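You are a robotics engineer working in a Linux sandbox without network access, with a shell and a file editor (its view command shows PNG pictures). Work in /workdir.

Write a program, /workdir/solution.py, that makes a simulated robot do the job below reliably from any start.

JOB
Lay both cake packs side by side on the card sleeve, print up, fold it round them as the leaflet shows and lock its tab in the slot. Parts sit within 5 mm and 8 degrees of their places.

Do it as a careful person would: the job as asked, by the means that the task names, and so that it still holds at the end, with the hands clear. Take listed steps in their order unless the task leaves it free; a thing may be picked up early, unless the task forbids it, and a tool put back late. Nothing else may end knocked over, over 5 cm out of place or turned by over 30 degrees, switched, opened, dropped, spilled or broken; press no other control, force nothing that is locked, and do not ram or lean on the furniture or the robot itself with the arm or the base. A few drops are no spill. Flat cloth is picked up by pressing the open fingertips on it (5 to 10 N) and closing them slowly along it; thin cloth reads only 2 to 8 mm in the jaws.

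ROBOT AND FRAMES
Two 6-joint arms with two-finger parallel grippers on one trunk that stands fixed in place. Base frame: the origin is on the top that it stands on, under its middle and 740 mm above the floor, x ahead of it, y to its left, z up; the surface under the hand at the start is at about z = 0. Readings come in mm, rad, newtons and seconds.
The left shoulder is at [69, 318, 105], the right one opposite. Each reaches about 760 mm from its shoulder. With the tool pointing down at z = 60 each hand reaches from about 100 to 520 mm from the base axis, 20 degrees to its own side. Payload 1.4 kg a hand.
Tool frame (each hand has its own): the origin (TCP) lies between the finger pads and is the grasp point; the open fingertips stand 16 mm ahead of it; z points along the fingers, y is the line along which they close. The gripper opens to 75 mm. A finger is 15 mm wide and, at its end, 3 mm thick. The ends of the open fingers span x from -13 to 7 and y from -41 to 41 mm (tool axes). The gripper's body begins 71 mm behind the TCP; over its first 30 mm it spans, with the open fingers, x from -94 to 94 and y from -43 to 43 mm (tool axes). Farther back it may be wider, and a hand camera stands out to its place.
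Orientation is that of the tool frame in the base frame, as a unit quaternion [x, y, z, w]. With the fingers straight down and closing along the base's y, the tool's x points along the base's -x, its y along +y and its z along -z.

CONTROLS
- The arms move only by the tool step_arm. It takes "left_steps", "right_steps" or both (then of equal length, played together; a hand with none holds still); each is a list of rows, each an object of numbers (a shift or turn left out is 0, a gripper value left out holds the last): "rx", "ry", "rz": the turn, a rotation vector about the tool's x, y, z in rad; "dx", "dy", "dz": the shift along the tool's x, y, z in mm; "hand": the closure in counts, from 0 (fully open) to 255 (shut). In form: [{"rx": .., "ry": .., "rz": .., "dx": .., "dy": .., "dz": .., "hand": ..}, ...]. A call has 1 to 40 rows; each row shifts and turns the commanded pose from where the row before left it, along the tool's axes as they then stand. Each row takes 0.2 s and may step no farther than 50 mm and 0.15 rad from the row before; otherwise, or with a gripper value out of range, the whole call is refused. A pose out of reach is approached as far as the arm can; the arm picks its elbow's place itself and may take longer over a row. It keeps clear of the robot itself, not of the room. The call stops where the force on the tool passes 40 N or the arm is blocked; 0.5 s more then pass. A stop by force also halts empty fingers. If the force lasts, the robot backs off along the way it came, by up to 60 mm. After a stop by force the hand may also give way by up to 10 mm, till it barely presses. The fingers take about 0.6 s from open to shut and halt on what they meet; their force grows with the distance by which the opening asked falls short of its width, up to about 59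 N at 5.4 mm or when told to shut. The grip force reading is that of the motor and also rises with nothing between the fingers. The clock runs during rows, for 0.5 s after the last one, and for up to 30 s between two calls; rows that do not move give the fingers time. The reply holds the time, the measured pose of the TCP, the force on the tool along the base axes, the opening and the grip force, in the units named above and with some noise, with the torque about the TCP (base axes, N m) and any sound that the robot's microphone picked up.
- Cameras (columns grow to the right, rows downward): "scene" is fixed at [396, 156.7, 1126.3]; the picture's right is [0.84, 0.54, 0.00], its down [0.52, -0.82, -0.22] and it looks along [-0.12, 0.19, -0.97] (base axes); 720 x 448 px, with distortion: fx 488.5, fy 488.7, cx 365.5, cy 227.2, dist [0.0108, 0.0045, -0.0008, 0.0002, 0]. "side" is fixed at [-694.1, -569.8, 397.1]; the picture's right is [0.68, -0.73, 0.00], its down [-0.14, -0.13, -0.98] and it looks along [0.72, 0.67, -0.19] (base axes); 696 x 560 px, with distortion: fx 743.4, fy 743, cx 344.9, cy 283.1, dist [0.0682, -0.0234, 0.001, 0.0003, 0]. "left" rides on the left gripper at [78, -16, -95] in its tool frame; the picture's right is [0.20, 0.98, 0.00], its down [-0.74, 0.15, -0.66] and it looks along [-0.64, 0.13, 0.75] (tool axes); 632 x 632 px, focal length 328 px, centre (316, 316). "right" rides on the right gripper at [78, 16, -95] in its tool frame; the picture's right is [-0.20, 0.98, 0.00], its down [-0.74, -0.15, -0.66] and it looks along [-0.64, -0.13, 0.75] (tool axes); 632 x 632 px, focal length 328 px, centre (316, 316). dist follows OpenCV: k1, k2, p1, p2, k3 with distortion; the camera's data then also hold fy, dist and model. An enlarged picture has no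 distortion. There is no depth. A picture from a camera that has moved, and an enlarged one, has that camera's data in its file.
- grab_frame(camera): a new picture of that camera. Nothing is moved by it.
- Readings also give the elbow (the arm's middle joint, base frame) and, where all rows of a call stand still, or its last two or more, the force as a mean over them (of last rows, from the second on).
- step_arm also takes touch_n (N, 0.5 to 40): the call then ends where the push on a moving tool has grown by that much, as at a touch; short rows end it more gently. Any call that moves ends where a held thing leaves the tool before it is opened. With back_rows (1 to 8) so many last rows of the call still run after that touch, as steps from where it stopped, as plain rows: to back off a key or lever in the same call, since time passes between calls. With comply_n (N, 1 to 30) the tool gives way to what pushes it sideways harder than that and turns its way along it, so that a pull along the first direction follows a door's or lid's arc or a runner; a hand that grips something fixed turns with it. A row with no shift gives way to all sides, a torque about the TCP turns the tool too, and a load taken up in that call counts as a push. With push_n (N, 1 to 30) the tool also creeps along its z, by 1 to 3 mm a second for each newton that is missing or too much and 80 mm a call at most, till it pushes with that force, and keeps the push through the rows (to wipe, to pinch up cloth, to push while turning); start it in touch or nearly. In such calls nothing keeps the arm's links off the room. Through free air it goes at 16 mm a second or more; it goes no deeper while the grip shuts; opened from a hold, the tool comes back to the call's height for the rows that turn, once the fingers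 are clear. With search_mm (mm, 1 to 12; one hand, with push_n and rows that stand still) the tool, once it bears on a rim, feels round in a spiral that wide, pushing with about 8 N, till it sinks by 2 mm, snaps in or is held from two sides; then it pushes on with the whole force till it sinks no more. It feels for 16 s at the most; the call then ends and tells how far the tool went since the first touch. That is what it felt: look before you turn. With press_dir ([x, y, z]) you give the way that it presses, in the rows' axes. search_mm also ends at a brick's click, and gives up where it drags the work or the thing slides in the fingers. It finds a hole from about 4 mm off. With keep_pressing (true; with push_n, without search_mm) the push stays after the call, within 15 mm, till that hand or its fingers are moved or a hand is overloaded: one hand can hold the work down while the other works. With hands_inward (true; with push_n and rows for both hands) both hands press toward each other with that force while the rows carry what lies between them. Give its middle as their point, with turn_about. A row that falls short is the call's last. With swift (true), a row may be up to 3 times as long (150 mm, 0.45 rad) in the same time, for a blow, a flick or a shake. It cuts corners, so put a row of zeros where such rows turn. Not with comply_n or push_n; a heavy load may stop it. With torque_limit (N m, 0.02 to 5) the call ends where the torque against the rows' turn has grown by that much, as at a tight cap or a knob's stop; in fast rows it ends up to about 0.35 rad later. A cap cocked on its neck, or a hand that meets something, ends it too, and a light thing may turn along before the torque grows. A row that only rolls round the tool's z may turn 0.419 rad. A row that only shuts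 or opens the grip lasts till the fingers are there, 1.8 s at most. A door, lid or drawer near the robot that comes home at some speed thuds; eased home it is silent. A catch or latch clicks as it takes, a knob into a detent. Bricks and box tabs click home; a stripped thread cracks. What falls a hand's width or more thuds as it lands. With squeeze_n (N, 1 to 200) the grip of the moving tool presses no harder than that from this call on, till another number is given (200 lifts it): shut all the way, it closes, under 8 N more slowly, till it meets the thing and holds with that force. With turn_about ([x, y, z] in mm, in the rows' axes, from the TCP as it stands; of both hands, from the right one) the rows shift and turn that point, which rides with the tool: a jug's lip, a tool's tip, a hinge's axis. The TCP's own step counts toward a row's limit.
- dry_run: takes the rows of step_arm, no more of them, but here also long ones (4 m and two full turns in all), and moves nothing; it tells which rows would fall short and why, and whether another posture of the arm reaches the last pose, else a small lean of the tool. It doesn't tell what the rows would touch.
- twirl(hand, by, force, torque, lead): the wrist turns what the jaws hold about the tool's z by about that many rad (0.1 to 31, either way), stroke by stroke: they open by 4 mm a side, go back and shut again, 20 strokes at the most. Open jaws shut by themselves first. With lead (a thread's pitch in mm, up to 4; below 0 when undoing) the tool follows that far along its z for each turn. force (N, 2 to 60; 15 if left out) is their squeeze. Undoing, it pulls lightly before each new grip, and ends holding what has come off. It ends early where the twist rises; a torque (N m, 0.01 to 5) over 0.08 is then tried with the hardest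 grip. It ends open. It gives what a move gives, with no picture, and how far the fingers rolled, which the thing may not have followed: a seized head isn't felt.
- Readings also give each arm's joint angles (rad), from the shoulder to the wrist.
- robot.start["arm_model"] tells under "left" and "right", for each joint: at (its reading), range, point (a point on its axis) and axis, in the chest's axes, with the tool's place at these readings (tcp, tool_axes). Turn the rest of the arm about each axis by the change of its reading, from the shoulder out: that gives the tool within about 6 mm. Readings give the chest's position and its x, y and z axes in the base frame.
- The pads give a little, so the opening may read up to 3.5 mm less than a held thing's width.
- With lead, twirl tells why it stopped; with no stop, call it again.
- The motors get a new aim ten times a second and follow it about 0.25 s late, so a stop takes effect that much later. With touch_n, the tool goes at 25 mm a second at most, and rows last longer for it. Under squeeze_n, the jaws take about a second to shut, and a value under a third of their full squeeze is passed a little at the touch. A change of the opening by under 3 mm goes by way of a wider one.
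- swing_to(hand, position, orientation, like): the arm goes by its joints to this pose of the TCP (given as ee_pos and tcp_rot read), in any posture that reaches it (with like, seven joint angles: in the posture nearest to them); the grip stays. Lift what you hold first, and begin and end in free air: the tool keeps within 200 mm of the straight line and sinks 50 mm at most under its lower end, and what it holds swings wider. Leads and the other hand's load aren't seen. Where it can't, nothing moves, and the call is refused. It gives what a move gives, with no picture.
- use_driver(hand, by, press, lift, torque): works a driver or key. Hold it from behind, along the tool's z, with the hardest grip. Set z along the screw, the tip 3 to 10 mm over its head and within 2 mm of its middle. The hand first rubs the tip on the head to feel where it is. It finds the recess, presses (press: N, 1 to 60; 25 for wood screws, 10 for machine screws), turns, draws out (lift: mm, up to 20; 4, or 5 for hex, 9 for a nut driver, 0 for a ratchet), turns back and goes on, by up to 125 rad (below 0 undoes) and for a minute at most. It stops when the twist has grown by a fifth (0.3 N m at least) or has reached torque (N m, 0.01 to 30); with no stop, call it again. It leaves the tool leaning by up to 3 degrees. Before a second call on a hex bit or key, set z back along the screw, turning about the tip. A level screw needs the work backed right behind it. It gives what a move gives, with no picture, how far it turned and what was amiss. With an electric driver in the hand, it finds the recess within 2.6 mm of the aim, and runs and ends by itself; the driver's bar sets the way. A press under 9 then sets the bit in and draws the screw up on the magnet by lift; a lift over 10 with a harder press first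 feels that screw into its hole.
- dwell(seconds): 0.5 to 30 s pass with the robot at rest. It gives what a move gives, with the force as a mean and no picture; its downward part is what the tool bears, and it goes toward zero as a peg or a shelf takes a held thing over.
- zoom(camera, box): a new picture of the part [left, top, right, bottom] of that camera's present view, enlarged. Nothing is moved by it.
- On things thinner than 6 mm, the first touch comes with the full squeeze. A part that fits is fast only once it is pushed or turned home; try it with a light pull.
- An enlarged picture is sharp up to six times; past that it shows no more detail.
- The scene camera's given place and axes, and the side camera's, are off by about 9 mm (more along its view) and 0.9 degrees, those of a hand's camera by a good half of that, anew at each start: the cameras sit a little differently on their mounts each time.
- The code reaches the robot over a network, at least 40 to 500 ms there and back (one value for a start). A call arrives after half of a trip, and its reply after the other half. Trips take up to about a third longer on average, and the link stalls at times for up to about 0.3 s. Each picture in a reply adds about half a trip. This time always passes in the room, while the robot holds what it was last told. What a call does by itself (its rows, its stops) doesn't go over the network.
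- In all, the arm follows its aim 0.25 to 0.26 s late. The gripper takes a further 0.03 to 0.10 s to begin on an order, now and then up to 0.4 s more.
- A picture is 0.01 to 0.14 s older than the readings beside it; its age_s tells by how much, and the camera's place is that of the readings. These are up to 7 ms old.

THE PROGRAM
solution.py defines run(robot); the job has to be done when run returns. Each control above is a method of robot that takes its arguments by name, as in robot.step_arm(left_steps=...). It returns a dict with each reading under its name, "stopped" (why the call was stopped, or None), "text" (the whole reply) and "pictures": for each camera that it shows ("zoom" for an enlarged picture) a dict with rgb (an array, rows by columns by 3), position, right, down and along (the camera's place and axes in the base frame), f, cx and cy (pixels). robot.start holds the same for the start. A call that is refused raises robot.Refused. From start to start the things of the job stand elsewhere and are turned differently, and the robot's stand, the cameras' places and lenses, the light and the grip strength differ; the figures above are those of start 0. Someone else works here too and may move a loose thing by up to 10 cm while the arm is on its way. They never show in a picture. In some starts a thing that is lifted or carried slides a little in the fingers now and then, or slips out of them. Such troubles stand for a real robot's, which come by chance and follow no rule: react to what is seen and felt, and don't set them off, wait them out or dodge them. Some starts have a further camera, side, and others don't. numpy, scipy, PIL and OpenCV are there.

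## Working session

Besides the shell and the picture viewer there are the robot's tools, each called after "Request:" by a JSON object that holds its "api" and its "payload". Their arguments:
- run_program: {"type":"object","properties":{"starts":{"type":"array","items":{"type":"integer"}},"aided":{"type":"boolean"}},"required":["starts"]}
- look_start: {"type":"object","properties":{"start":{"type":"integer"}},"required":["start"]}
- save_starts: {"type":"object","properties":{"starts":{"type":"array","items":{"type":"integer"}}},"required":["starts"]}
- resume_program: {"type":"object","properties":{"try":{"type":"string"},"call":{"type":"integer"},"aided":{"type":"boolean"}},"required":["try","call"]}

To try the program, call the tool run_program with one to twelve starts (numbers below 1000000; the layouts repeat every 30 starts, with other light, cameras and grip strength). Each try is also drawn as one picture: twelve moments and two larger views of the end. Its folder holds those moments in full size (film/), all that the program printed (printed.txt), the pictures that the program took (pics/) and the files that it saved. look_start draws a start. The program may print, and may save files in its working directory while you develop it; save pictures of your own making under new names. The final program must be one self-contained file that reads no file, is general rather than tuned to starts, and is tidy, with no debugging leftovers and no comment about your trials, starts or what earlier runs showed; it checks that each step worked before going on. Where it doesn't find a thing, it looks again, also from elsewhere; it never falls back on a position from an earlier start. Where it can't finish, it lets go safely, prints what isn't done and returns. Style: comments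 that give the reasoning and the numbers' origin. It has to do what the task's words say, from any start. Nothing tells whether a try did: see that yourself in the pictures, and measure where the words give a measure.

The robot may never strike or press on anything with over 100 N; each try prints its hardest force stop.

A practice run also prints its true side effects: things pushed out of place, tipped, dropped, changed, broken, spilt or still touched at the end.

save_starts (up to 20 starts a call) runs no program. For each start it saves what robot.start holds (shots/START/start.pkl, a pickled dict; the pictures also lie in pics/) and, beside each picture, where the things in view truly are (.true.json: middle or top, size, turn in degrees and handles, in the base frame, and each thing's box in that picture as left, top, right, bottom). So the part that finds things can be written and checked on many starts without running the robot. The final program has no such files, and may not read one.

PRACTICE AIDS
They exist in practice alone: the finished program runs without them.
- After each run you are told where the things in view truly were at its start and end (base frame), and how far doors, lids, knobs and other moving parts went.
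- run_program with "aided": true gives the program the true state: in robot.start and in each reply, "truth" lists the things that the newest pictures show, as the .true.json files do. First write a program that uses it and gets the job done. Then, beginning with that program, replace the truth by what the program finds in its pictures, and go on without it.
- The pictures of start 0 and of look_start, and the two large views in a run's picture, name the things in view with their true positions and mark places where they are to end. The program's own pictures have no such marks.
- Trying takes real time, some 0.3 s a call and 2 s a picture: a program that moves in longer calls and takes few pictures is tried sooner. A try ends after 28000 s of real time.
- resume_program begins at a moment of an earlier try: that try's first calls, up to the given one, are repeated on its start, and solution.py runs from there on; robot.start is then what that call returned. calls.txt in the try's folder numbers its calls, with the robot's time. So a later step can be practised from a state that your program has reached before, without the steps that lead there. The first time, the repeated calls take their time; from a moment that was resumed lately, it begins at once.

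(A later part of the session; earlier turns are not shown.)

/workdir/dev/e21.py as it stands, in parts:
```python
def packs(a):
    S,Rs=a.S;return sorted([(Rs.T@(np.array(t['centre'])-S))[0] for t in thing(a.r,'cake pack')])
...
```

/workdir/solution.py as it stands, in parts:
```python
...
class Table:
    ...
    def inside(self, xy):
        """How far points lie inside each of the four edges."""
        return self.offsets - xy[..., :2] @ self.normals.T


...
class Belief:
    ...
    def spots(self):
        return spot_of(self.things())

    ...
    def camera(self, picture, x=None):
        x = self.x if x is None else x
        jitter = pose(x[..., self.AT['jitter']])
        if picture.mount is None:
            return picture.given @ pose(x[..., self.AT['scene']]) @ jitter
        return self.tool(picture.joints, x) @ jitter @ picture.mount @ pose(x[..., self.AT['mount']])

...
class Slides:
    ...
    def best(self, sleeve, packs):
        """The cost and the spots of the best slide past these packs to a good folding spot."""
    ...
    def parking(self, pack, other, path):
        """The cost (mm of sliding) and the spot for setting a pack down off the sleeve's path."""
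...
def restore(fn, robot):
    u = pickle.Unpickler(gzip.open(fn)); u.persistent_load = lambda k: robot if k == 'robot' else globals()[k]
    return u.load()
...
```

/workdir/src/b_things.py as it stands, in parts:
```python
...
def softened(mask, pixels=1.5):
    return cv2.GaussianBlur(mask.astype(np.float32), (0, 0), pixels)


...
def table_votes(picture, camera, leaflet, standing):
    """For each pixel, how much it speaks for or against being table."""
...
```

```bash
cd /workdir; ls runs/062_start73 | head -50; head -c 2500 runs/062_start73/log.txt; cat dev/hook.py
```

```text
calls.txt
ck010_bring_sleeve.pkl
ck013_bring_sleeve.pkl
ck016_bring_sleeve.pkl
ck019_bring_sleeve.pkl
ck022_bring_sleeve.pkl
ck025_bring_sleeve.pkl
ck028_bring_sleeve.pkl
ck031_bring_sleeve.pkl
ck034_bring_sleeve.pkl
ck037_bring_sleeve.pkl
film
film.png
lag.pkl
log.txt
ov002.jpg
ov004.jpg
ov006.jpg
ov008.jpg
ov010.jpg
ov013.jpg
ov016.jpg
ov019.jpg
ov022.jpg
ov025.jpg
ov028.jpg
ov031.jpg
ov034.jpg
ov037.jpg
pics
printed.txt
see002.pkl
see004.pkl
see006.pkl
see008.pkl
see010.pkl
see013.pkl
see016.pkl
see019.pkl
see022.pkl
see025.pkl
see028.pkl
see031.pkl
see034.pkl
see037.pkl
solution.py
room leaflet [232.5 119. ] -140.0 edges [326.1  30.4 225.9 689.6] offsets [0. 0. 0. 0. 0. 0.] shift [0. 0. 0.] true leaflet [230.3 124.5]
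1 travel miss 1.9 lag [-2.1  3.3 -1.8  3.5 -2.1  7.7] head [-1  1 -1 -1 -1  1] err [-2.1  3.3 -1.8  3.5 -2.1  7.7]
room leaflet [232.5 119. ] -140.0 edges [331.2  36.9 220.8 691.1] offsets [0. 0. 0. 0. 0. 0.] shift [0. 0. 0.] true leaflet [230.3 124.5]
2 see scene [0] ok[0] no[] [307   0   0]/[312   0   0] 0.7s jump[-1.5  0.7  0. ] B[ 247  328 -144] f[ 0  0 20] P(392.2,121.7,20/144) P(392.2,121.7,20/144)
        T[ 237  332 -143] f[0, 0, 20] P(-149.5,-23.9,20/81) P(-158.5,112.0,20/41)
2 see scene [1] ok[1] no[] [  0 108   0]/[  0 108   0] 0.4s jump[-2.6 -0.1  0. ] B[ 245  327 -144] f[ 0  0 20] P(-146.2,-25.0,20/82) P(389.7,121.5,20/144)
        T[ 237  332 -143] f[0, 0, 20] P(-149.5,-23.9,20/81) P(-158.5,112.0,20/41)
2 see scene [2] ok[2] no[] [  0   0 104]/[  0   0 104] 0.4s jump[-1.7  1.5  0. ] B[ 243  327 -144] f[ 0  0 20] P(-146.8,-25.0,20/82) P(-158.5,109.7,20/41)
        T[ 237  332 -143] f[0, 0, 20] P(-149.5,-23.9,20/81) P(-158.5,112.0,20/41)
3 travel miss 1.9 lag [ 3.2 -0.6  1.4  2.9  1.2 -1.1] head [ 1 -1  1  1  1 -1] err [ 2.4 -1.4  2.5  4.2  0.4  1.8]
4 see hand [0, 1, 2] ok[0, 1, 2] no[] [102  49  87]/[102  58  87] 0.5s jump[-11.7  -1.5  -7. ] B[ 238  330 -144] f[ 0  0 20] P(-150.0,-23.9,20/81) P(-158.3,110.9,20/41)
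        T[ 237  332 -143] f[0, 0, 20] P(-149.5,-23.9,20/81) P(-158.5,112.0,20/41)
5 travel miss 1.1 lag [ -4.3  -1.8   3.4   4.9  -4.  -10.8] head [ 1 -1  1  1 -1 -1] err [-7.1 -1.2  2.2  2.6 -2.2 -9.5]
6 see hand [0, 1, 2] ok[0, 2] no[] [126  15  32]/[126  15  32] 0.7s jump[4.8 0.8 3.4] B[ 238  330 -144] f[ 0  0 20] P(-149.9,-24.2,20/81) P(-158.6,110.9,20/41)
        T[ 237  332 -143] f[0, 0, 20] P(-149.5,-23.9,20/81) P(-158.5,112.0,20/41)
7 travel miss 1.4 lag [ 3.  -1.2  4.5 -4.3  7.2  2.6] head [ 1 -1  1 -1  1  1] err [ 3.5  0.1  2.2 -7.1  6.  -4.2]
8 see hand [0, 1, 2] ok[0, 1, 2] no[] [24 99 95]/[24 99 95] 0.4s jump[-2.3 -1.2 -0. ] B[ 239  330 -144] f[ 0  0 20] P(-149.5,-24.5,20/81) P(-158.5,110.8,20/41)
        T[ 237  332 -143] f[0, 0, 20] P(-149.5,-23.9,20/81) P(-158.5,112.0,20/41)
9 travel miss 1.8 lag [ 3.4  4.3 -8.2  6.1 -6.2  5.7] head [ 1  1 -1  1 -1  1] err [ 2.7  2.7 -6.6  2.5 -3.4  0.7]
10 see hand [0, 1, 2] ok[0, 2] no[] [83 10 40]/[87 10 40] 0.5s jump[ 0.7  0.8 -0.6] B[ 239  330 -144] f[ 0  0 20] P(-149.5,-24.5,20/81) P(-158.5,110.6,20/41)
        T[ 237  332 -143] f[0, 0, 20] P

# ======================= dev hooks
import pickle, time as _time, traceback
np.set_printoptions(precision=1, suppress=True, linewidth=220)
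TRUTH = {}
_print = print; _log = open('log.txt', 'w'); _T0 = _time.time()
def print(*a, **k):
    _print(*a, file=_log, flush=True)
    if a and isinstance(a[0], str) and a[0].startswith(('Setback', 'Not done', 'Giving', 'Both', 'Trace', 'END')): _print(*[str(x)[:110] if a[0][0] == 'S' else x for x in a])
LOG = []; FORCES = []; RESUME = None
class Spy:
    def __init__(s, robot):
        s._r = robot; s.start = robot.start; s.Refused = robot.Refused; s.n = 0; s.note(robot.start)
    def note(s, r):
        s.last = r
        for t in r.get('truth') or []:
            if t['name'] != 'cake pack': TRUTH[t['name']] = t
        P = [t for t in r.get('truth') or [] if t['name'] == 'cake pack']
        if r.get('truth'): TRUTH['packs'] = P
        return r
    def __getattr__(s, k):
        def call(**kw):
            s.n += 1
            r = s.note(getattr(s._r, k)(**kw))
            if k == 'step_arm' and CELL:
                a = CELL[0].arm; FORCES.append((s.n, a.side, joints_for(pose_read(r, a.name), a.side), joints_for(a.aim, a.side), r[a.name + '_contact_force'], r[a.name + '_torque']))
            for l in r['text'].split('\n'):
                if l.startswith('heard'): print('   ', s.n, l)
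            return r
        return call
def _sp(t): return np.r_[t['centre'][:2], rad(t['yaw'])]
def truth_line(B=None):
    if 'card sleeve' not in TRUTH: return ''
    S = flat(_sp(TRUTH['card sleeve'])); o = f"T{np.r_[S[:2,3], TRUTH['card sleeve']['yaw']].round().astype(int)}"
    if TRUTH['card sleeve']['tilt']: o += f" tilt{TRUTH['card sleeve']['tilt']}"
    o += ' f' + str([round(TRUTH.get('card sleeve ' + k, {}).get('now', -99)) for k in ('side wall', 'top panel', 'tab wall')])
    for t in TRUTH.get('packs', []):
        e = spot_of(inv(S) @ flat(_sp(t))); o += f" P({e[0]:.1f},{e[1]:.1f},{t['centre'][2]:.0f}/{np.degrees(e[2])%180:.0f}" + (f" tilt{t['tilt']}" if t['tilt'] else '') + ')'
    return o
def belief_line(c):
    B = c.belief; th = B.things()
    if B.held: th[B.held] = c.tool() @ th[B.held]
    s = spot_of(th[0]); o = f"B{np.r_[s[:2], np.degrees(s[2])].round().astype(int)} f{np.degrees(B.folds()).round().astype(int)}"
    for T in th[1:]:
        e = spot_of(inv(th[0]) @ T); o += f" P({e[0]:.1f},{e[1]:.1f},{T[2,3]+20:.0f}/{np.degrees(e[2])%180:.0f})"
    return o
def overlay(B, p):
    im = p.rgb[..., ::-1].astype('B').copy(); im[p.blind, 2] = 120
    try:
        o = Outline(p, B.camera(p), B.boxes(p.joints), (0, 1, 2), p.blind); uv = B.predict(p, o, B.x); out, h = o.measure(p, uv, 3)
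        for a, b, c in zip(uv, out, h): cv2.circle(im, tuple(np.int32(a + .5)), 1, (255, 0, 0) if c and not abs(b) < 2.4 else (0, 255, 0) if abs(b) < 2.4 else (0, 0, 255), -1)
    except Exception as e: print('overlay', e)
    return im
CELL = []
_see = Belief.see; _fit = Belief.fit; _depth = [0]
def fit(B, p, things):
    r = _fit(B, p, things); B._last = r[2], r[3]; return r
def see(B, p, things=(0, 1, 2)):
    if _depth[0]: return _see(B, p, things)
    c = CELL[0]; t0 = _time.process_time(); before = B.tool(c.arm.q); rel0 = inv(before) @ B.things()[0]
    state = pickle.dumps(B.__dict__)
    _depth[0] = 1
    try: r = _see(B, p, things)
    finally: _depth[0] = 0
    n = c.robot.n; jump = (inv(B.things()[0]) @ B.tool(c.arm.q) - inv(rel0))[:3, 3]
    print(f"{n} see {'scene' if p.mount is None else 'hand'} {list(things)} ok{sorted(r[0])} no{sorted(r[1])} {B._last[0]}/{B._last[1]} {_time.process_time()-t0:.1f}s jump{jump} {belief_line(c)}\n        {truth_line()}")
    cv2.imwrite(f'ov{n:03d}.jpg', overlay(B, p))
    pickle.dump(dict(B=pickle.loads(state), things=things, p={k: (v.astype('B') if k == 'rgb' else v) for k, v in p.__dict__.items() if k in ('rgb', 'given', 'focal', 'centre', 'distortion', 'size', 'mount', 'joints')}, blind=np.packbits(p.blind), truth=dict(TRUTH)), open(f'see{n:03d}.pkl', 'wb'))
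    return r
Belief.see = see; Belief.fit = fit
_learn = Arm.learn
def learn(a):
    LOG.append((a.goal.copy(), a.heading.copy(), joints_for(a.aim, a.side) - a.q, a.weight_torques(a.goal)))
    print(a.robot.n, 'travel miss %.1f' % a.miss(), 'lag', (joints_for(a.aim, a.side) - a.q) * 1e3, 'head', a.heading.astype(int), 'err', (a.goal - a.q) * 1e3)
    _learn(a)
Arm.learn = learn
_mr = Cell.measure_room
def mr(c):
    CELL[:] = [c]; _mr(c)
    print('room leaflet', c.leaflet[:2], np.degrees(c.leaflet[2]).round(), 'edges', c.room.table.inside(c.room.base), 'offsets', np.degrees(c.belief.x[:6]), 'shift', c.belief.x[Belief.AT['shift']], 'true leaflet', spot_of(flat(_sp(TRUTH['twin pack leaflet'])) @ shift(0, -96))[:2] if 'twin pack leaflet' in TRUTH else '')
Cell.measure_room = mr

def tips_line(c):
    P = placed(inv(c.sleeve()) @ c.tool(), [[0, s * c.arm.width / 2, TIP] for s in (-1, 1)]); P = P[np.argsort(P[:, 0] + .3 * P[:, 2])]
    return f"B{P[0]} A{P[1]} w{c.arm.width} miss{c.arm.miss():.1f} F{c.robot.last.get(c.arm.name + '_contact_force')}"
def true_tab():
    try: return (panel_frames(rad([TRUTH['card sleeve ' + k]['now'] for k in ('side wall', 'top panel', 'tab wall')]))[3] @ shift(23.5))[[0, 2], 3]
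    except KeyError: return ''
def debug(c, tag):
    if tag[0] in ('astride', 'pinched', 'creased') and tag[1] != 62 and TRUTH: c.robot.grab_frame(camera=c.arm.name)
    if tag[0] == 'stroke': tag = f"stroke {tag[1] * [1, 1, 57.3]} read {tag[2] * [1, 1, 57.3]} true {spot_of(inv(BEFORE[0]) @ flat(_sp(TRUTH['card sleeve']))) * [1, 1, 57.3] if BEFORE else ''} N{tag[3]} way{tag[4]}"
    elif tag[0] == 'square' and TRUTH: c.robot.grab_frame(camera='scene'); tag = f'square {np.array(tag[1:])} true {true_tab()}'
    elif tag[0] in ('tab', 'missed'): tag = f'{tag[0]} {np.array(tag[1:])} true {true_tab()}'
    print(c.robot.n, 'dbg', tag, tips_line(c), truth_line())
BEFORE = []
_press = Cell.press
def press(c, *a):
    r = _press(c, *a); BEFORE[:] = [flat(_sp(TRUTH['card sleeve']))] if 'card sleeve' in TRUTH else []; return r
Cell.press = press
Job.debug = debug
class Pk(pickle.Pickler):
    def persistent_id(s, o):
        if isinstance(o, Spy): return 'robot'
        if isinstance(o, type) and globals().get(o.__name__) is o and o.__name__ in 'Job Cell Arm Belief Room Table Slides Picture'.split(): return o.__name__
    def reducer_override(s, o):
        if isinstance(o, (Job, Arm, Belief, Room, Table, Slides, Picture)):
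            d = dict(o.__dict__)
            if isinstance(o, Job): d['scenes'] = d['scenes'][:2]
            return copyreg._reconstructor, (type(o), object, None), d
        return NotImplemented
import copyreg, gzip
def checkpoint(c, name):
    with gzip.open(f'ck{c.robot.n:03d}_{name}.pkl', 'wb', compresslevel=1) as f: Pk(f).dump(c)
def restore(fn, robot):
    u = pickle.Unpickler(gzip.open(fn)); u.persistent_load = lambda k: robot if k == 'robot' else globals()[k]
    return u.load()
def traced(cls, name, show=lambda c, a, r: ''):
    f = getattr(cls, name)
    def g(c, *a, **k):
        if name in ('bring_sleeve', 'lay_packs', 'snug_packs', 'lock', 'tuck_in', 'push_over'): checkpoint(c, name)
        print(f"{c.robot.n} > {name} [{_time.time()-_T0:.0f}s]"); r = f(c, *a, **k); print(c.robot.n, '<', name, show(c, a, r)); return r
    setattr(cls, name, g)
for _n in 'bring_sleeve slide drag_out pick_up release lay_packs snug_packs crease lock tuck_in let_go find see_folds'.split():
    if _n != 'find': traced(Job, _n, lambda c, a, r: tips_line(c) + ' ' + truth_line())
traced(Cell, 'press', lambda c, a, r: f'sunk {r[2,3]-a[0][2,3]:.1f} ' + tips_line(c))
_restate = Arm.restate
def restate(a):
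    m = a.miss(); _restate(a); print(a.robot.n, f'restate {m:.1f} -> {a.miss():.1f}')
Arm.restate = restate
_settle = Arm.settle
def settle(a, within=1.2):
    m = a.miss(); n = a.robot.n; _settle(a, within); print(a.robot.n, f'settle {m:.1f} -> {a.miss():.1f} in {a.robot.n-n}')
Arm.settle = settle
_plan = Slides.plan
def plan(S, sleeve, packs):
    path, aside = _plan(S, sleeve, packs); f, cam = S.room.folding_room(path[[0, -1]])
    print('plan', path[0, :2], np.degrees(path[0, 2]).round(), '->', path[-1, :2], np.degrees(path[-1, 2]).round(), 'room', f, 'cam', cam[1], 'len %.0f' % S.apart(path[1:], path[:-1]).sum(), 'aside', aside)
    return path, aside
Slides.plan = plan
_run = run
def run(robot):
    robot = Spy(robot)
    try:
        if RESUME:
            job = restore(RESUME[0], robot); robot.n = int(RESUME[0].split('/ck')[1][:3]); CELL[:] = [job]
            RESUME[1](job)
        else: _run(robot)
    except Exception: print(traceback.format_exc())
    print('END', robot.n, 'calls', f'{_time.time()-_T0:.0f}s', truth_line(), '|', belief_line(CELL[0]))
    pickle.dump((LOG, FORCES), open('lag.pkl', 'wb'))
```

```bash
cd /workdir; cat > /tmp/t73.py <<'EOF'
import sys; sys.path.insert(0,'/workdir')
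import os; os.chdir('/tmp')
import solution as S
from solution import *
import builtins
P=builtins.print
j = restore('/workdir/runs/062_start73/ck010_bring_sleeve.pkl', None)
sl=j.slides; room=j.room
P('leaflet', room.leaflet, 'edges', room.table.inside(room.base), 'walled', room.walled, 'base', room.base, 'offsets', np.degrees(room.offsets))
P('n spots', len(sl.spots), 'folding>0', (sl.folding>0).sum(), 'max', sl.folding.max())
for i in np.argsort(-sl.folding)[:10]: P(sl.spots[i,:2], np.degrees(sl.spots[i,2]), sl.folding[i])
sleeve,*packs=j.belief.spots()
for away in ([], [0], [1], [0, 1]):
    cost, path = sl.best(sleeve, [packs[i] for i in (0, 1) if i not in away])
    P(away, cost, len(path), path[-1])
    for i in away:
        P('  park', i, sl.parking(packs[i], packs[1-i], path))
EOF
python3 /tmp/t73.py; grep "^room\|^plan" runs/*_start13/log.txt | cut -c1-250 | tail; grep "^room" runs/062_start73/log.txt; ls -d runs/*_start13 runs/*_start43
```

```text
leaflet [227.3 123.7  -2.4] edges [323.2  44.9 220.8 675.1] walled [2 0 3] base [ 60. 300.] offsets [ 1.3 -0.1 -0.8 -4.2  2.  -2.2]
n spots 791 folding>0 0 max -10.069148833176769
[111.5 275.2] 14.999999999999998 -10.069148833176769
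[286.9 275.9] -150.00000000000003 -10.53541333679658
[ 11.9 190.9] -120.00000000000001 -10.5915794249062
[142.9 155.9] -150.00000000000003 -10.595759676751925
[ 36.2 228. ] 0.0 -10.643291071588207
[-35.2 111.5] 105.0 -10.675480975098925
[ 1.1 60.1] 29.999999999999996 -10.693445582351998
[121.1 204.1] 29.999999999999996 -10.786416341651474
[121.1 228.1] 29.999999999999996 -10.786416341651474
[-60.  227.8] -90.00000000000001 -11.198187918397018
[] inf 15 [-108.8   63.5    1.3]
[0] inf 15 [-108.8   63.5    1.3]
  park 0 (inf, array([345.6, 437.9,   2.1]))
[1] inf 15 [-108.8   63.5    1.3]
  park 1 (inf, array([432.5, 334. ,   1.3]))
[0, 1] inf 15 [-108.8   63.5    1.3]
  park 0 (inf, array([345.6, 437.9,   2.1]))
  park 1 (inf, array([432.5, 334. ,   1.3]))
plan [249.8 338. ] -143.0 -> [436.1 508.6] 130.0 room [-23.9  31.1] cam 1.0 len 821 aside []
plan [235.7 409.9] -109.0 -> [435.4 508. ] 131.0 room [-59.4  31.2] cam 1.0 len 640 aside []
plan [264.  576.6] -110.0 -> [437.  509.1] 130.0 room [-67.9  31.2] cam 1.0 len 462 aside []
plan [357.5 660.1] -126.0 -> [436.7 509. ] 130.0 room [-45.8  31.1] cam 1.0 len 337 aside []
plan [406.4 656. ] -144.0 -> [436.9 509.2] 130.0 room [-28.5  31.1] cam 1.0 len 252 aside []
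plan [453.2 623. ] -164.0 -> [437.3 509.4] 130.0 room [-33.1  31.1] cam 1.0 len 193 aside []
plan [468.4 584.8] 175.0 -> [436.6 508.9] 130.0 room [-3616.     31.2] cam 1.0 len 149 aside []
plan [460.3 542.1] 154.0 -> [437.2 509.3] 130.0 room [-103.4   31.2] cam 1.0 len 67 aside []
plan [445.6 517.7] 136.0 -> [436.6 508.7] 130.0 room [12.5 31.3] cam 1.0 len 17 aside []
plan [443.9 513.8] 130.0 -> [436.3 508.6] 130.0 room [33.2 31.2] cam 1.0 len 9 aside []
room leaflet [232.5 119. ] -140.0 edges [326.1  30.4 225.9 689.6] offsets [0. 0. 0. 0. 0. 0.] shift [0. 0. 0.] true leaflet [230.3 124.5]
room leaflet [232.5 119. ] -140.0 edges [331.2  36.9 220.8 691.1] offsets [0. 0. 0. 0. 0. 0.] shift [0. 0. 0.] true leaflet [230.3 124.5]
room leaflet [227.3 123.7] -140.0 edges [323.2  44.9 220.8 675.1] offsets [ 1.3 -0.1 -0.8 -4.2  2.  -2.2] shift [ 2.6 -1.9  2. ] true leaflet [230.3 124.5]
runs/045_start13ls: cannot access 'runs/*_start43': No such file or directory
```

View /workdir/runs/062_start73/ov002.jpg

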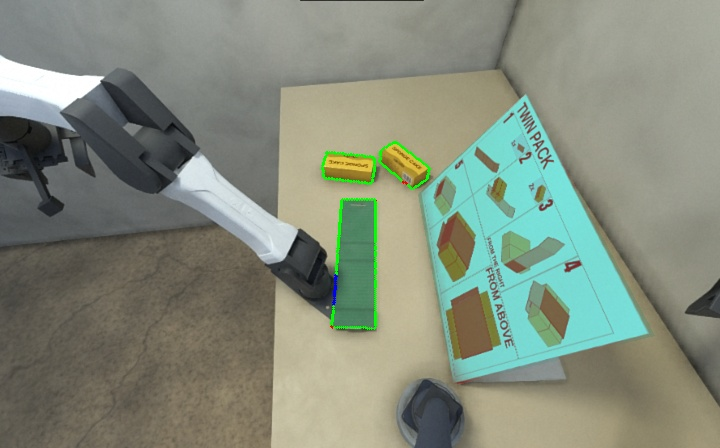

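```bash
cd /workdir; grep "^room" runs/045_start13/log.txt; cat src/b_things.py | sed -n 95,261p
```

```text
room leaflet [234.2 133.2] -140.0 edges [701.4  82.3 530.6 629.7] offsets [0. 0. 0. 0. 0. 0.] shift [0. 0. 0.] true leaflet [230.3 124.5]
room leaflet [234.2 133.2] -140.0 edges [701.4  82.3 530.6 637.7] offsets [0. 0. 0. 0. 0. 0.] shift [0. 0. 0.] true leaflet [230.3 124.5]
room leaflet [240.5 132.4] -139.0 edges [706.5  70.8 533.5 641.2] offsets [ 0.7  0.  -0.2 -4.9  1.9 -2. ] shift [10.9  8.2  2.6] true leaflet [230.3 124.5]
        beige = (u > -0.25) & (u < 0.08) & (v > 0.08) & (v < 0.36) & (light > 45)
        if beige.sum() < 10:
            raise Setback('the picture shows no table')
        beige &= light > 0.75 * np.median(light[beige])
        u0, v0, light0 = (np.median(m[beige]) for m in (u, v, light))
        u, v, self.light = maps[0] - u0, maps[1] - v0, maps[2] / light0
        # Against the table the card has u = 0.5, a pack v = 0.3 to 0.9, the floor u = -0.08.
        self.hue = np.stack([u, v])
        self.mask = np.stack([(u > 0.3) & (v > -0.15), (v > 0.27) & (u < 0.12)])
        # The robot's parts are dark; so are the card's cut edges, but those are thin.
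        dark = (self.light < np.where(v < -0.04, 0.5, 0.3)) & ~self.mask.any(0)
        self.dark = cv2.morphologyEx(dark.astype(np.uint8), cv2.MORPH_OPEN, np.ones((5, 5))) > 0
        # These are linear in the share that a thing has of a pixel, so they don't shift edges.
        red, green, blue = cv2.split(self.rgb)
        self.tint = np.stack([green - np.exp(u0) * red, green - np.exp(v0) * blue]) / light0
        return self

    def blot(self, camera, outline):
        """A mask of what a flat or convex thing with these corners covers."""
        mask = np.zeros(self.light.shape, np.uint8)
        between = np.linspace(0, 1, 12)[:, None, None, None]
        points = between * outline[:, None] + (1 - between) * outline
        uv = self.pixels(camera, points.reshape(-1, 3))
        uv = uv[uv[:, 0] > -999]
        if len(uv):
            cv2.fillConvexPoly(mask, cv2.convexHull(uv.astype(np.int32)), 1)
        return mask > 0


def on_table(xy, height=0.0):
    return np.concatenate([xy, np.full(xy.shape[:-1] + (1,), height)], -1)


def softened(mask, pixels=1.5):
    return cv2.GaussianBlur(mask.astype(np.float32), (0, 0), pixels)


def leaflet_blot(picture, camera, leaflet):
    return picture.blot(camera, placed(flat(leaflet) @ LEAFLET_FACE, LEAFLET_CORNERS))


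def gripper_blot(picture, mount, width):
    """A mask of what the fingers and the gripper's body hide from the hand's camera."""
    finger = np.array([[x, y, z] for back, thick, z in ((-7, 4, 17), (-66, 26, -48))
                       for x in (back, 8) for y in (-1, thick)]) + [0, width / 2, 0]
    parts = finger, finger * [1, -1, 1], grid([-92, 12], [-72, 72], [-62, -75])
    return np.any([picture.blot(mount, part) for part in parts], 0)


def find_leaflet(picture, camera, near=None):
    """The leaflet's spot, by its print, and the share of the print that matches there."""
    u, v = picture.hue
    green, yellow = picture.mask[GREEN] | (u > 0.25) & (v > -0.12), picture.mask[YELLOW]
    blank = (v < -0.05) & (u < 0.2) & (picture.light > 0.55)
    spots = on_table(np.concatenate(LEAFLET_PRINT).astype(float))
    kinds = np.repeat(range(3), [len(s) for s in LEAFLET_PRINT])

    def scorer(blur):
        maps = [softened(m, blur) for m in (green, yellow, blank)]

        def score(leaflet):
            face = flat(leaflet) @ LEAFLET_FACE
            uv = picture.pixels(camera, placed(face, spots))
            shares = [picture.at(m, uv[:, kinds == k]).mean(-1) for k, m in enumerate(maps)]
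            facing = ((camera[:3, 3] - face[:, :3, 3]) * face[:, :3, Z]).sum(-1) > 0
            return np.cbrt(np.prod(shares, 0)) * facing
        return score

    if near is None:
        # Its green drawings lie low on the sheet, so green spots tell where to try.
        xy = grid(np.arange(-650, 750, 24), np.arange(-750, 750, 24))
        xy = xy[picture.at(softened(green, 4), picture.pixels(camera, on_table(xy, 60))) > 0.3]
        yaw = rad(np.arange(0, 360, 6))
        tried = flat(np.c_[np.repeat(xy, len(yaw), 0), np.tile(yaw, len(xy))])
        tried = spot_of(np.concatenate([tried @ shift(-127, -33), tried @ shift(25, -46)]))
        if not len(tried):
            return np.zeros(3), 0.0
        near = tried[np.argsort(-scorer(4)(tried))[:4]]
    sharp = scorer(1.5)
    return max((search(sharp, spot, [15, 15, 0.08], 20, 60) for spot in np.atleast_2d(near)),
               key=lambda found: found[1])


def table_votes(picture, camera, leaflet, standing):
    """For each pixel, how much it speaks for or against being table."""
    # The floor can be of the table's colour, but a sharp edge parts them. So the table is
    # the smooth beige that reaches in between the things that stand on it.
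    u, v = (softened(hue) for hue in picture.hue)
    logs = np.log(cv2.GaussianBlur(picture.rgb, (0, 0), 1.5) + 8)
    slope = np.hypot(*np.gradient(logs, axis=(0, 1))).max(-1)
    sheet = leaflet_blot(picture, camera, leaflet)
    feet = placed(flat(leaflet), LEAFLET_CORNERS[:2])[:, :2]
    sure = picture.blot(camera, on_table(np.r_[feet, standing, [arm_base(1), arm_base(-1), [0, 0]]]))
    beige = (np.abs(u) < 0.1) & (v > -0.08) & (v < 0.14) & ~sheet
    smooth = beige & (slope < 0.009 + np.median(slope[beige & sure]))
    _, labels = cv2.connectedComponents(cv2.erode(smooth.astype(np.uint8), np.ones((4, 4))))
    seeds = np.bincount(labels[sure], minlength=labels.max() + 1) > 40
    grown = cv2.dilate((seeds[labels] & (labels > 0)).astype(np.uint8), np.ones((9, 9))) > 0
    unsure = picture.dark | picture.mask.any(0) | sheet | (labels > 0)
    return np.where(grown | sure, 1.0, np.where(unsure, 0, -0.3))


class Table:
    """The table top: a rectangle given by the normals of its edges and their offsets."""

    def __init__(self, pictures, camera, leaflet, standing):
        steps = np.arange(-1000, 1000, 8)
        cells, middle, best = on_table(grid(steps, steps)), len(steps) // 2, -np.inf
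        # The arm hides a different part in each picture, so the best vote counts.
        votes = np.max([p.at(table_votes(p, camera, leaflet, standing), p.pixels(camera, cells))
                        for p in pictures], 0).astype(np.float32).reshape(len(steps), -1) - 0.03
        for degrees in range(90):
            turned = cv2.warpAffine(votes, cv2.getRotationMatrix2D((middle, middle), -degrees, 1),
                                    votes.shape, borderValue=-0.03)
            # The mast stands on the table, so the rectangle is grown from the origin.
            ends = [[middle - 15, middle + 15], [middle - 15, middle + 15]]
            for axis in (0, 1) * 3:
                low, high = ends[1 - axis]
                sums = np.cumsum(np.moveaxis(turned, axis, 0)[:, low:high].sum(1))
                ends[axis] = [sums[:middle].argmin() + 1, sums[middle:].argmax() + middle + 1]
            total = turned[slice(*ends[0]), slice(*ends[1])].sum()
            if total > best:
                best, (x, y) = total, (np.array(ends) - middle - 0.5) * 8
                axes = turn(Z, rad(degrees))[:2, :2].T
                self.normals = np.concatenate([axes, -axes])
                self.offsets = np.array([x[1], y[1], -x[0], -y[0]])

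    def inside(self, xy):
        """How far points lie inside each of the four edges."""
        return self.offsets - xy[..., :2] @ self.normals.T


def find_oblong(picture, camera, colour, size, ignored):
    """The spot of the best oblong of this colour and size, and the share of it that shows."""
    mask = picture.mask[colour] & ~ignored
    if colour == YELLOW:
        mask = (picture.hue[1] > 0.17) & (picture.hue[0] < 0.1) & ~ignored & (
            softened(mask, 6) > 0.02)
    bare = (np.abs(picture.hue) < 0.1).all(0) & ~picture.dark & ~ignored
    fill, out = softened(mask) - 0.7 * softened(bare), softened(mask)
    half = np.asarray(size) / 2
    inner = grid(np.linspace(-0.92, 0.92, 14), [-0.75, -0.25, 0.25, 0.75], [1]) * half
    rim = np.r_[grid(np.linspace(-1, 1, 10), [-1, 1], [0]), grid([-1, 1], [-0.6, 0, 0.6], [0])]
    # A tall thing's sides show too, so its rim is looked for that much farther out.
    rim *= half + 5 + 0.4 * half[Z]

    def score(spots):
        T = flat(spots) @ shift(z=half[Z])
        return (picture.at(fill, picture.pixels(camera, placed(T, inner))).mean(-1)
                - 0.5 * picture.at(out, picture.pixels(camera, placed(T, rim))).mean(-1))

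    xy = grid(np.arange(-500, 750, 16), np.arange(-850, 850, 16))
    xy = xy[picture.at(out, picture.pixels(camera, on_table(xy, size[Z]))) > 0.5]
    if not len(xy):
        return np.zeros(3), 0.0
    yaw = rad(np.arange(0, 180, 10))
    tried = np.c_[np.repeat(xy, len(yaw), 0), np.tile(yaw, len(xy))]
    return search(score, tried[score(tried).argmax()], [15, 15, 0.1], 20, 60)


def slot_showing(picture, camera, sleeve):
    """How clearly a sleeve at this spot shows a bright slot with green card on both sides."""
    across = grid(np.arange(-78, -28, 0.5), np.linspace(-14, 14, 9), [CARD])
    uv = picture.pixels(camera, placed(flat(sleeve), across))
    green = picture.at(picture.hue[GREEN], uv).reshape(-1, 9).mean(1)
    beside = np.minimum(green[:-28], green[28:])
    return float((beside - green[14:-14])[beside > 0.3].max(initial=0))
```

```bash
cd /workdir; cat src/f_cell.py
```

```text
# ---------------------------------------------------------------------- looking and moving

SLEEVE, PACKS = 0, (1, 2)
NAMES = 'the sleeve', 'a pack', 'a pack'


class Cell:
    """The robot with what it knows: how it looks at things and gets from place to place."""

    def __init__(self, robot):
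        self.robot = robot
        scene = self.scene_picture(robot.start['pictures']['scene'])
        self.leaflet, share = find_leaflet(scene, scene.given)
        if share < 0.3:
            raise Setback('the leaflet is not to be seen')
        # The arm on whose side most of the green and yellow lies does the job.
        cells = on_table(grid(np.arange(-400, 700, 6), np.arange(-800, 800, 6)))
        coloured = scene.mask.any(0) & ~leaflet_blot(scene, scene.given, self.leaflet)
        cells = cells[scene.at(coloured, scene.pixels(scene.given, cells))]
        if not len(cells):
            raise Setback('nothing lies on the table')
        self.standing = np.median(cells[:, :2], 0)
        side = 1 if self.standing[Y] > 0 else -1
        self.idle = joints_for(pose_read(robot.start, ARM_NAMES[-side]), -side)
        azimuth = np.arctan2(*(self.standing - arm_base(side))[::-1])
        self.belief = Belief(side, np.array([-side * azimuth, 0.5, 1.7, 0.8, np.pi / 2, 0]))
        self.arm = Arm(robot, side, self.belief.weight_torques)
        self.lens = Picture(robot.start['pictures'][self.arm.name])
        self.mount = inv(pose_read(robot.start, self.arm.name)) @ self.lens.given
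        self.scenes, self.lost, self.margin = [scene], {SLEEVE, *PACKS}, 40
        self.guesses = []       # the hinge angles that the card may have, till it is seen again
        self.measure_room()

    @staticmethod
    def scene_picture(data):
        picture = Picture(data)
        picture.mount, picture.joints = None, None
        return picture.sort_colours(picture.given, on_table(grid(range(-200, 300, 12), range(-300, 300, 12))))

    def measure_room(self):
        """Find leaflet and table anew, with the scene camera's pose as it is now known."""
        camera = self.belief.camera(self.scenes[0])
        self.leaflet = max((find_leaflet(picture, camera, self.leaflet) for picture in self.scenes[:3]),
                           key=lambda found: found[1])[0]
        table = Table(self.scenes[:3], camera, self.leaflet, [self.standing])
        self.room = Room(self.belief, self.leaflet, table, self.idle)

    # ---- moving

    def tool(self):
        return self.belief.tool(self.arm.q)

    def boxes(self, things):
        boxes = zip(self.belief.boxes(self.arm.q), BOX_HALF, BOX_THING)
        return [(T, half) for T, half, thing in boxes if thing in things]

    def obstacles(self):
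        maybe = [box for folds in self.guesses
                 for box in zip(self.belief.things()[SLEEVE] @ panel_frames(folds)[2:], BOX_HALF[2:])]
        # A lost pack may stand anywhere on the table.
        table = shift(z=PACK[Z] * bool(self.lost & set(PACKS))) @ TABLE_BOX[0], TABLE_BOX[1]
        return [table] + maybe + self.boxes({SLEEVE, *PACKS} - self.lost - {self.belief.held})

    def load(self):
        return self.belief.things()[self.belief.held] if self.belief.held else None

    def travel(self, q, width=None):
        """Go round all obstacles to this posture, and take up this opening on the way."""
        arm = self.arm
        path = self.room.route(arm.goal, q, self.margin, arm.width if width is None else width,
                               self.obstacles(), self.load())
        self.belief.leave(norm(q - arm.goal))
        arm.trim = np.zeros(6)
        arm.follow(path, width)
        if arm.miss() > 3.5:
            arm.restate()
        arm.learn()
        if arm.miss() > 25:
            raise Setback('the hand did not get there')

    def travel_to(self, tool, width=None):
        q = self.belief.readings_for(tool)
        if not slack(q) > 0:
            raise Setback('the hand cannot reach that far')
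        self.travel(q, width)

    def glide(self, tools, width=None, **options):
        start = self.arm.goal
        self.arm.follow(self.belief.readings_for(np.asarray(tools)), width, **options)
        self.belief.leave(norm(self.arm.goal - start))

    def go(self, tool, step=12.0, width=None, **options):
        """Go straight to this pose."""
        self.glide(straight(self.belief.tool(self.arm.goal), tool, step, 0.008 * step), width, **options)

    def rise(self, mm, step=12.0, width=None):
        self.go(shift(z=mm) @ self.belief.tool(self.arm.goal), step, width)

    def press(self, tool, newtons):
        """Bear down on what lies at about this pose. Returns the pose at which the hand rests."""
        self.go(shift(z=5) @ tool)
        self.arm.settle(1.5)
        self.glide(shift(z=[2, 0, 0, 0]) @ tool, force=np.outer([0, 0, 0.5, 1], DOWN * newtons))
        # Asking for the pose that it has come to relaxes the wrist, so both fingers bear alike.
        self.glide([self.tool()], force=DOWN * newtons)
        return self.tool()

    # ---- looking

    def hand_picture(self):
        reply = self.robot.grab_frame(camera=self.arm.name)
        self.arm.clicked |= 'click' in reply['text']
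        picture = Picture(reply['pictures'][self.arm.name])
        picture.mount = self.mount
        picture.joints = joints_for(picture.given @ inv(self.mount), self.arm.side)
        camera = self.belief.camera(picture)
        cells = camera[:2, 3] + grid(range(-400, 400, 12), range(-400, 400, 12))
        picture.sort_colours(camera, on_table(cells[self.room.table.inside(cells).min(-1) > 20]))
        mount = self.mount @ pose(self.belief.x[Belief.AT['mount']])
        picture.blind = (leaflet_blot(picture, camera, self.leaflet)
                         | gripper_blot(picture, mount, self.arm.width))
        return picture

    def glance(self, things=(SLEEVE, *PACKS)):
        """Look from where the hand is. Returns the things that showed well."""
        picture = self.hand_picture()
        if self.arm.width > OPEN - 1:
            self.belief.see_fingertips(picture)
        things = [thing for thing in things if thing not in self.lost]
        if self.guesses:
            self.belief.choose_folds(picture, things, self.guesses)
        shown, self.doubted = self.belief.see(picture, things)
        if SLEEVE in shown:
            self.guesses = []
        return shown

    def viewpoint(self, points, unlike=()):
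        """A nearby posture from which the hand's camera sees these points, other than `unlike`."""
        room, lens, middle = self.room, self.lens, points.mean(0)
        lens.light = lens.rgb[..., 0]
        hidden = gripper_blot(lens, self.mount, OPEN)
        boxes = self.obstacles()

        def score(q):
            camera = room.frames(q)[-1] @ self.mount
            uv = lens.pixels(camera, points)
            ray = camera[:, :3, 3] - middle
            distance = norm(ray, axis=-1)
            sight = middle + ray[:, None] * np.array([[0.25], [0.5], [0.75]])
            merit = (16 * (lens.shows(uv, 25) & ~lens.at(hidden, uv)).mean(-1)
                     + 2 * (ray * -camera[:, :3, Z]).sum(-1) / distance
                     + 5 * np.minimum(ray[:, Z] / distance, 0.75) - distance / 120
                     - 5 * (leaflet_distance(sight, self.leaflet).min(-1) < 30)
                     - 0.7 * norm(q - self.arm.goal, axis=-1)
                     - np.maximum(max(self.margin + 5, 28) - room.clearance(q, OPEN, boxes), 0) / 3)
            for before in unlike:
                merit += 2.5 * np.minimum(norm((q - before)[:, 3:], axis=-1), 1.2)
            return merit
        return search(score, self.arm.goal, 0.5, 60, 80)[0]

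    def outline(self, things):
        return np.concatenate([placed(T, CORNERS * half) for T, half in self.boxes(things)])

    def look(self, things):
        """Measure these things with the hand's camera; those that don't show are searched for."""
        tried, wanted = [], set(things)
        for _ in range(5):
            self.find()
            self.travel(self.viewpoint(self.outline(wanted), tried), OPEN)
            tried.append(self.arm.goal)
            wanted -= self.glance()
            if not wanted:
                return
            if len(tried) > 1:
                self.lost |= wanted & self.doubted
        raise Setback(f'{NAMES[min(wanted)]} cannot be made out')

    def step_aside(self, points):
        """Lift the arm out of the scene camera's view of these points."""
        scene, boxes = self.scenes[0], self.obstacles()
        spots = scene.pixels(scene.given, points)

        def score(q):
            P = self.room.balls(q, OPEN)[0]
            apart = norm(scene.pixels(scene.given, P[:, :15, None]) - spots, axis=-1).min(1)
            return (np.minimum(apart, 70).mean(-1) / 8 - 0.5 * norm(q - self.arm.goal, axis=-1)
                    - np.maximum(130 - P[..., Z].min(-1), 0) / 10
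                    - np.maximum(self.margin + 25 - self.room.clearance(q, OPEN, boxes), 0) / 2)
        self.travel(search(score, self.arm.goal, 0.6, 30, 64)[0], OPEN)

    def pick_out(self, picture, camera):
        """Search a picture for the lost things. Returns hints at those still lost."""
        ignored = softened(leaflet_blot(picture, camera, self.leaflet)) > 0.05
        hints = []
        for thing in sorted(self.lost):
            if thing == SLEEVE and self.guesses:
                continue
            if thing == SLEEVE:
                middle, share = find_oblong(picture, camera, GREEN, [np.ptp(SLEEVE_ENDS), CARD_WIDTH, CARD], ignored)
                ends = spot_of(flat(middle) @ turn(Z, np.array([0, np.pi])) @ shift(-SLEEVE_MIDDLE))
                slots = [slot_showing(picture, camera, end) for end in ends]
                spot, found = ends[np.argmax(slots)], share > 0.6 and abs(slots[0] - slots[1]) > 0.05
            else:
                for other in set(PACKS) - self.lost:
                    ignored = ignored | (softened(picture.blot(camera, self.outline([other]))) > 0.1)
                spot, share = find_oblong(picture, camera, YELLOW, PACK, ignored)
                found = share > 0.55
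            if found:
                self.lost.remove(thing)
                self.belief.put(thing, flat(spot), [25, 25, 0, 0, 0, 0.12])
                self.belief.see(picture, [thing])
            elif share > 0.1:
                hints.append(spot)
        if self.lost == {SLEEVE} and self.guesses:
            # A creased sleeve is no plain oblong, but it lies under the packs.
            first, second = self.belief.spots()[1:]
            under = flat(np.r_[(first + second)[:2] / 2, first[2]]) @ turn(Z, rad([-90, 90]))
            ways = under @ shift(-PACK_PLACES.mean())
            tails = picture.pixels(camera, placed(ways, grid([75, 100, 125], [-20, 20], [20, 70])))
            self.belief.put(SLEEVE, ways[picture.at(picture.mask[GREEN], tails).mean(-1).argmax()],
                            [6, 6, 0, 0, 0, 0.06])
            self.lost.clear()
        return hints

    def find(self):
        """Find the lost things: with the scene camera and the arm aside, or with the hand's."""
        hiding, tried, hints = [], [], []
        unseen = on_table(self.room.base + grid(range(-540, 600, 60), range(-540, 600, 60)))
        unseen = unseen[(self.room.table.inside(unseen).min(-1) > 0)
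                        & (leaflet_distance(unseen, self.leaflet) > 30)]
        for attempt in range(10):
            if not self.lost:
                return
            if attempt in (0, 2, 6) or not len(unseen):
                hiding.append(self.room.balls(self.arm.q, OPEN)[0][:15])
                self.step_aside(np.concatenate(hiding + [on_table(np.tile(self.standing, (15, 1)))]))
                picture = self.scene_picture(self.robot.grab_frame(camera='scene')['pictures']['scene'])
                picture.joints = self.arm.q
                picture.blind = leaflet_blot(picture, self.belief.camera(picture), self.leaflet)
                self.scenes.append(picture)
                if len(self.scenes) == 2:
                    self.measure_room()
            else:
                # Glare can wash a pack out altogether, so the table is also searched without a hint.
                spot = unseen[norm(unseen[:, :2] - self.standing, axis=-1).argmin()]
                spot = hints[0] if hints and attempt % 2 else spot
                round_it = placed(flat(spot), on_table(grid([-150, 50, 250], [-80, 80])))
                self.travel(self.viewpoint(round_it, tried), OPEN)
                tried.append(self.arm.goal)
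                picture = self.hand_picture()
                uv = picture.pixels(self.belief.camera(picture), unseen)
                shown = picture.shows(uv, 60) & ~picture.at(picture.blind, uv)
                unseen = unseen[~shown & (norm(unseen[:, :2] - spot[:2], axis=-1) > 90)]
            hints = self.pick_out(picture, self.belief.camera(picture)) or hints
        if self.lost:
            raise Setback(f'{NAMES[min(self.lost)]} is not to be found')

    def survey(self):
        """Find everything, and calibrate the arm on views with the wrist in different postures."""
        self.find()
        tried = []
        for things in ((SLEEVE, *PACKS), (SLEEVE,), PACKS, (SLEEVE,)):
            self.travel(self.viewpoint(self.outline(things), tried), OPEN)
            tried.append(self.arm.goal)
            self.glance()
        self.belief.pin_world()
        self.measure_room()
        self.margin = 14
```

```bash
cd /workdir; cat > /tmp/t73b.py <<'EOF'
import sys; sys.path.insert(0,'/workdir')
import os; os.chdir('/tmp')
from solution import *
import builtins
P=builtins.print
j = restore('/workdir/runs/062_start73/ck010_bring_sleeve.pkl', None)
cam = j.belief.camera(j.scenes[0])
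ims=[]
for p in j.scenes[:2]:
    v = table_votes(p, cam, j.leaflet, [j.standing])
    im = p.rgb[..., ::-1].astype('B').copy()
    im2 = im.copy(); im2[v>0,1]=255; im2[v<0,2]=255
    u, vv = (softened(h) for h in p.hue)
    logs = np.log(cv2.GaussianBlur(p.rgb, (0, 0), 1.5) + 8)
    slope = np.hypot(*np.gradient(logs, axis=(0, 1))).max(-1)
    dbg = np.dstack([np.clip(128+u*600,0,255), np.clip(128+vv*600,0,255), np.clip(slope*8000,0,255)]).astype('B')
    ims.append(np.hstack([im2, dbg]))
    for xy in [(330,110),(400,100),(470,100),(300,200),(400,250),(330,400),(200,300),(200,150),(600,100),(400,40)]:
        P(xy, u[xy[::-1]].round(3), vv[xy[::-1]].round(3), slope[xy[::-1]].round(4))
cv2.imwrite('/workdir/dev/v73.png', np.vstack(ims))
EOF
python3 /tmp/t73b.py; sed -n 80,97p src/b_things.py
```

```text
(330, 110) -0.001 0.0 0.002
(400, 100) -0.002 0.013 0.0046
(470, 100) -0.003 0.026 0.0017
(300, 200) 0.084 -0.197 0.0072
(400, 250) 0.006 -0.012 0.0052
(330, 400) 0.007 -0.008 0.0023
(200, 300) -0.038 0.003 0.0124
(200, 150) 0.066 -0.143 0.0197
(600, 100) 0.042 -0.084 0.0043
(400, 40) 0.052 -0.102 0.0042
(330, 110) 0.008 -0.008 0.0043
(400, 100) 0.004 0.008 0.0041
(470, 100) -0.001 0.018 0.0027
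(300, 200) 0.001 0.0 0.003
(400, 250) -0.003 0.008 0.0024
(330, 400) 0.009 -0.017 0.0029
(200, 300) -0.029 -0.015 0.0132
(200, 150) 0.079 -0.174 0.0696
(600, 100) 0.048 -0.091 0.0046
(400, 40) 0.05 -0.108 0.0055
        return np.where(((depth > 10) & (r2 < 2.2))[..., None], uv * self.focal + self.centre, -999)

    def shows(self, uv, border=0):
        return ((uv >= border) & (uv <= self.size - 1 - border)).all(-1)

    def at(self, image, uv, outside=False):
        ij = np.clip(np.rint(uv).astype(int), 0, self.size - 1)
        return np.where(self.shows(uv), image[ij[..., 1], ij[..., 0]], outside)

    def sort_colours(self, camera, table_points):
        """Colour ratios don't change with shade, and the table's take out the camera's cast."""
        red, green, blue = cv2.split(cv2.GaussianBlur(self.rgb, (0, 0), 0.8) + 4)
        maps = np.log(green / red), np.log(green / blue), (red + green + blue) / 3
        uv = self.pixels(camera, table_points)
        u, v, light = (self.at(m, uv) for m in maps)
        beige = (u > -0.25) & (u < 0.08) & (v > 0.08) & (v < 0.36) & (light > 45)
        if beige.sum() < 10:
            raise Setback('the picture shows no table')
```

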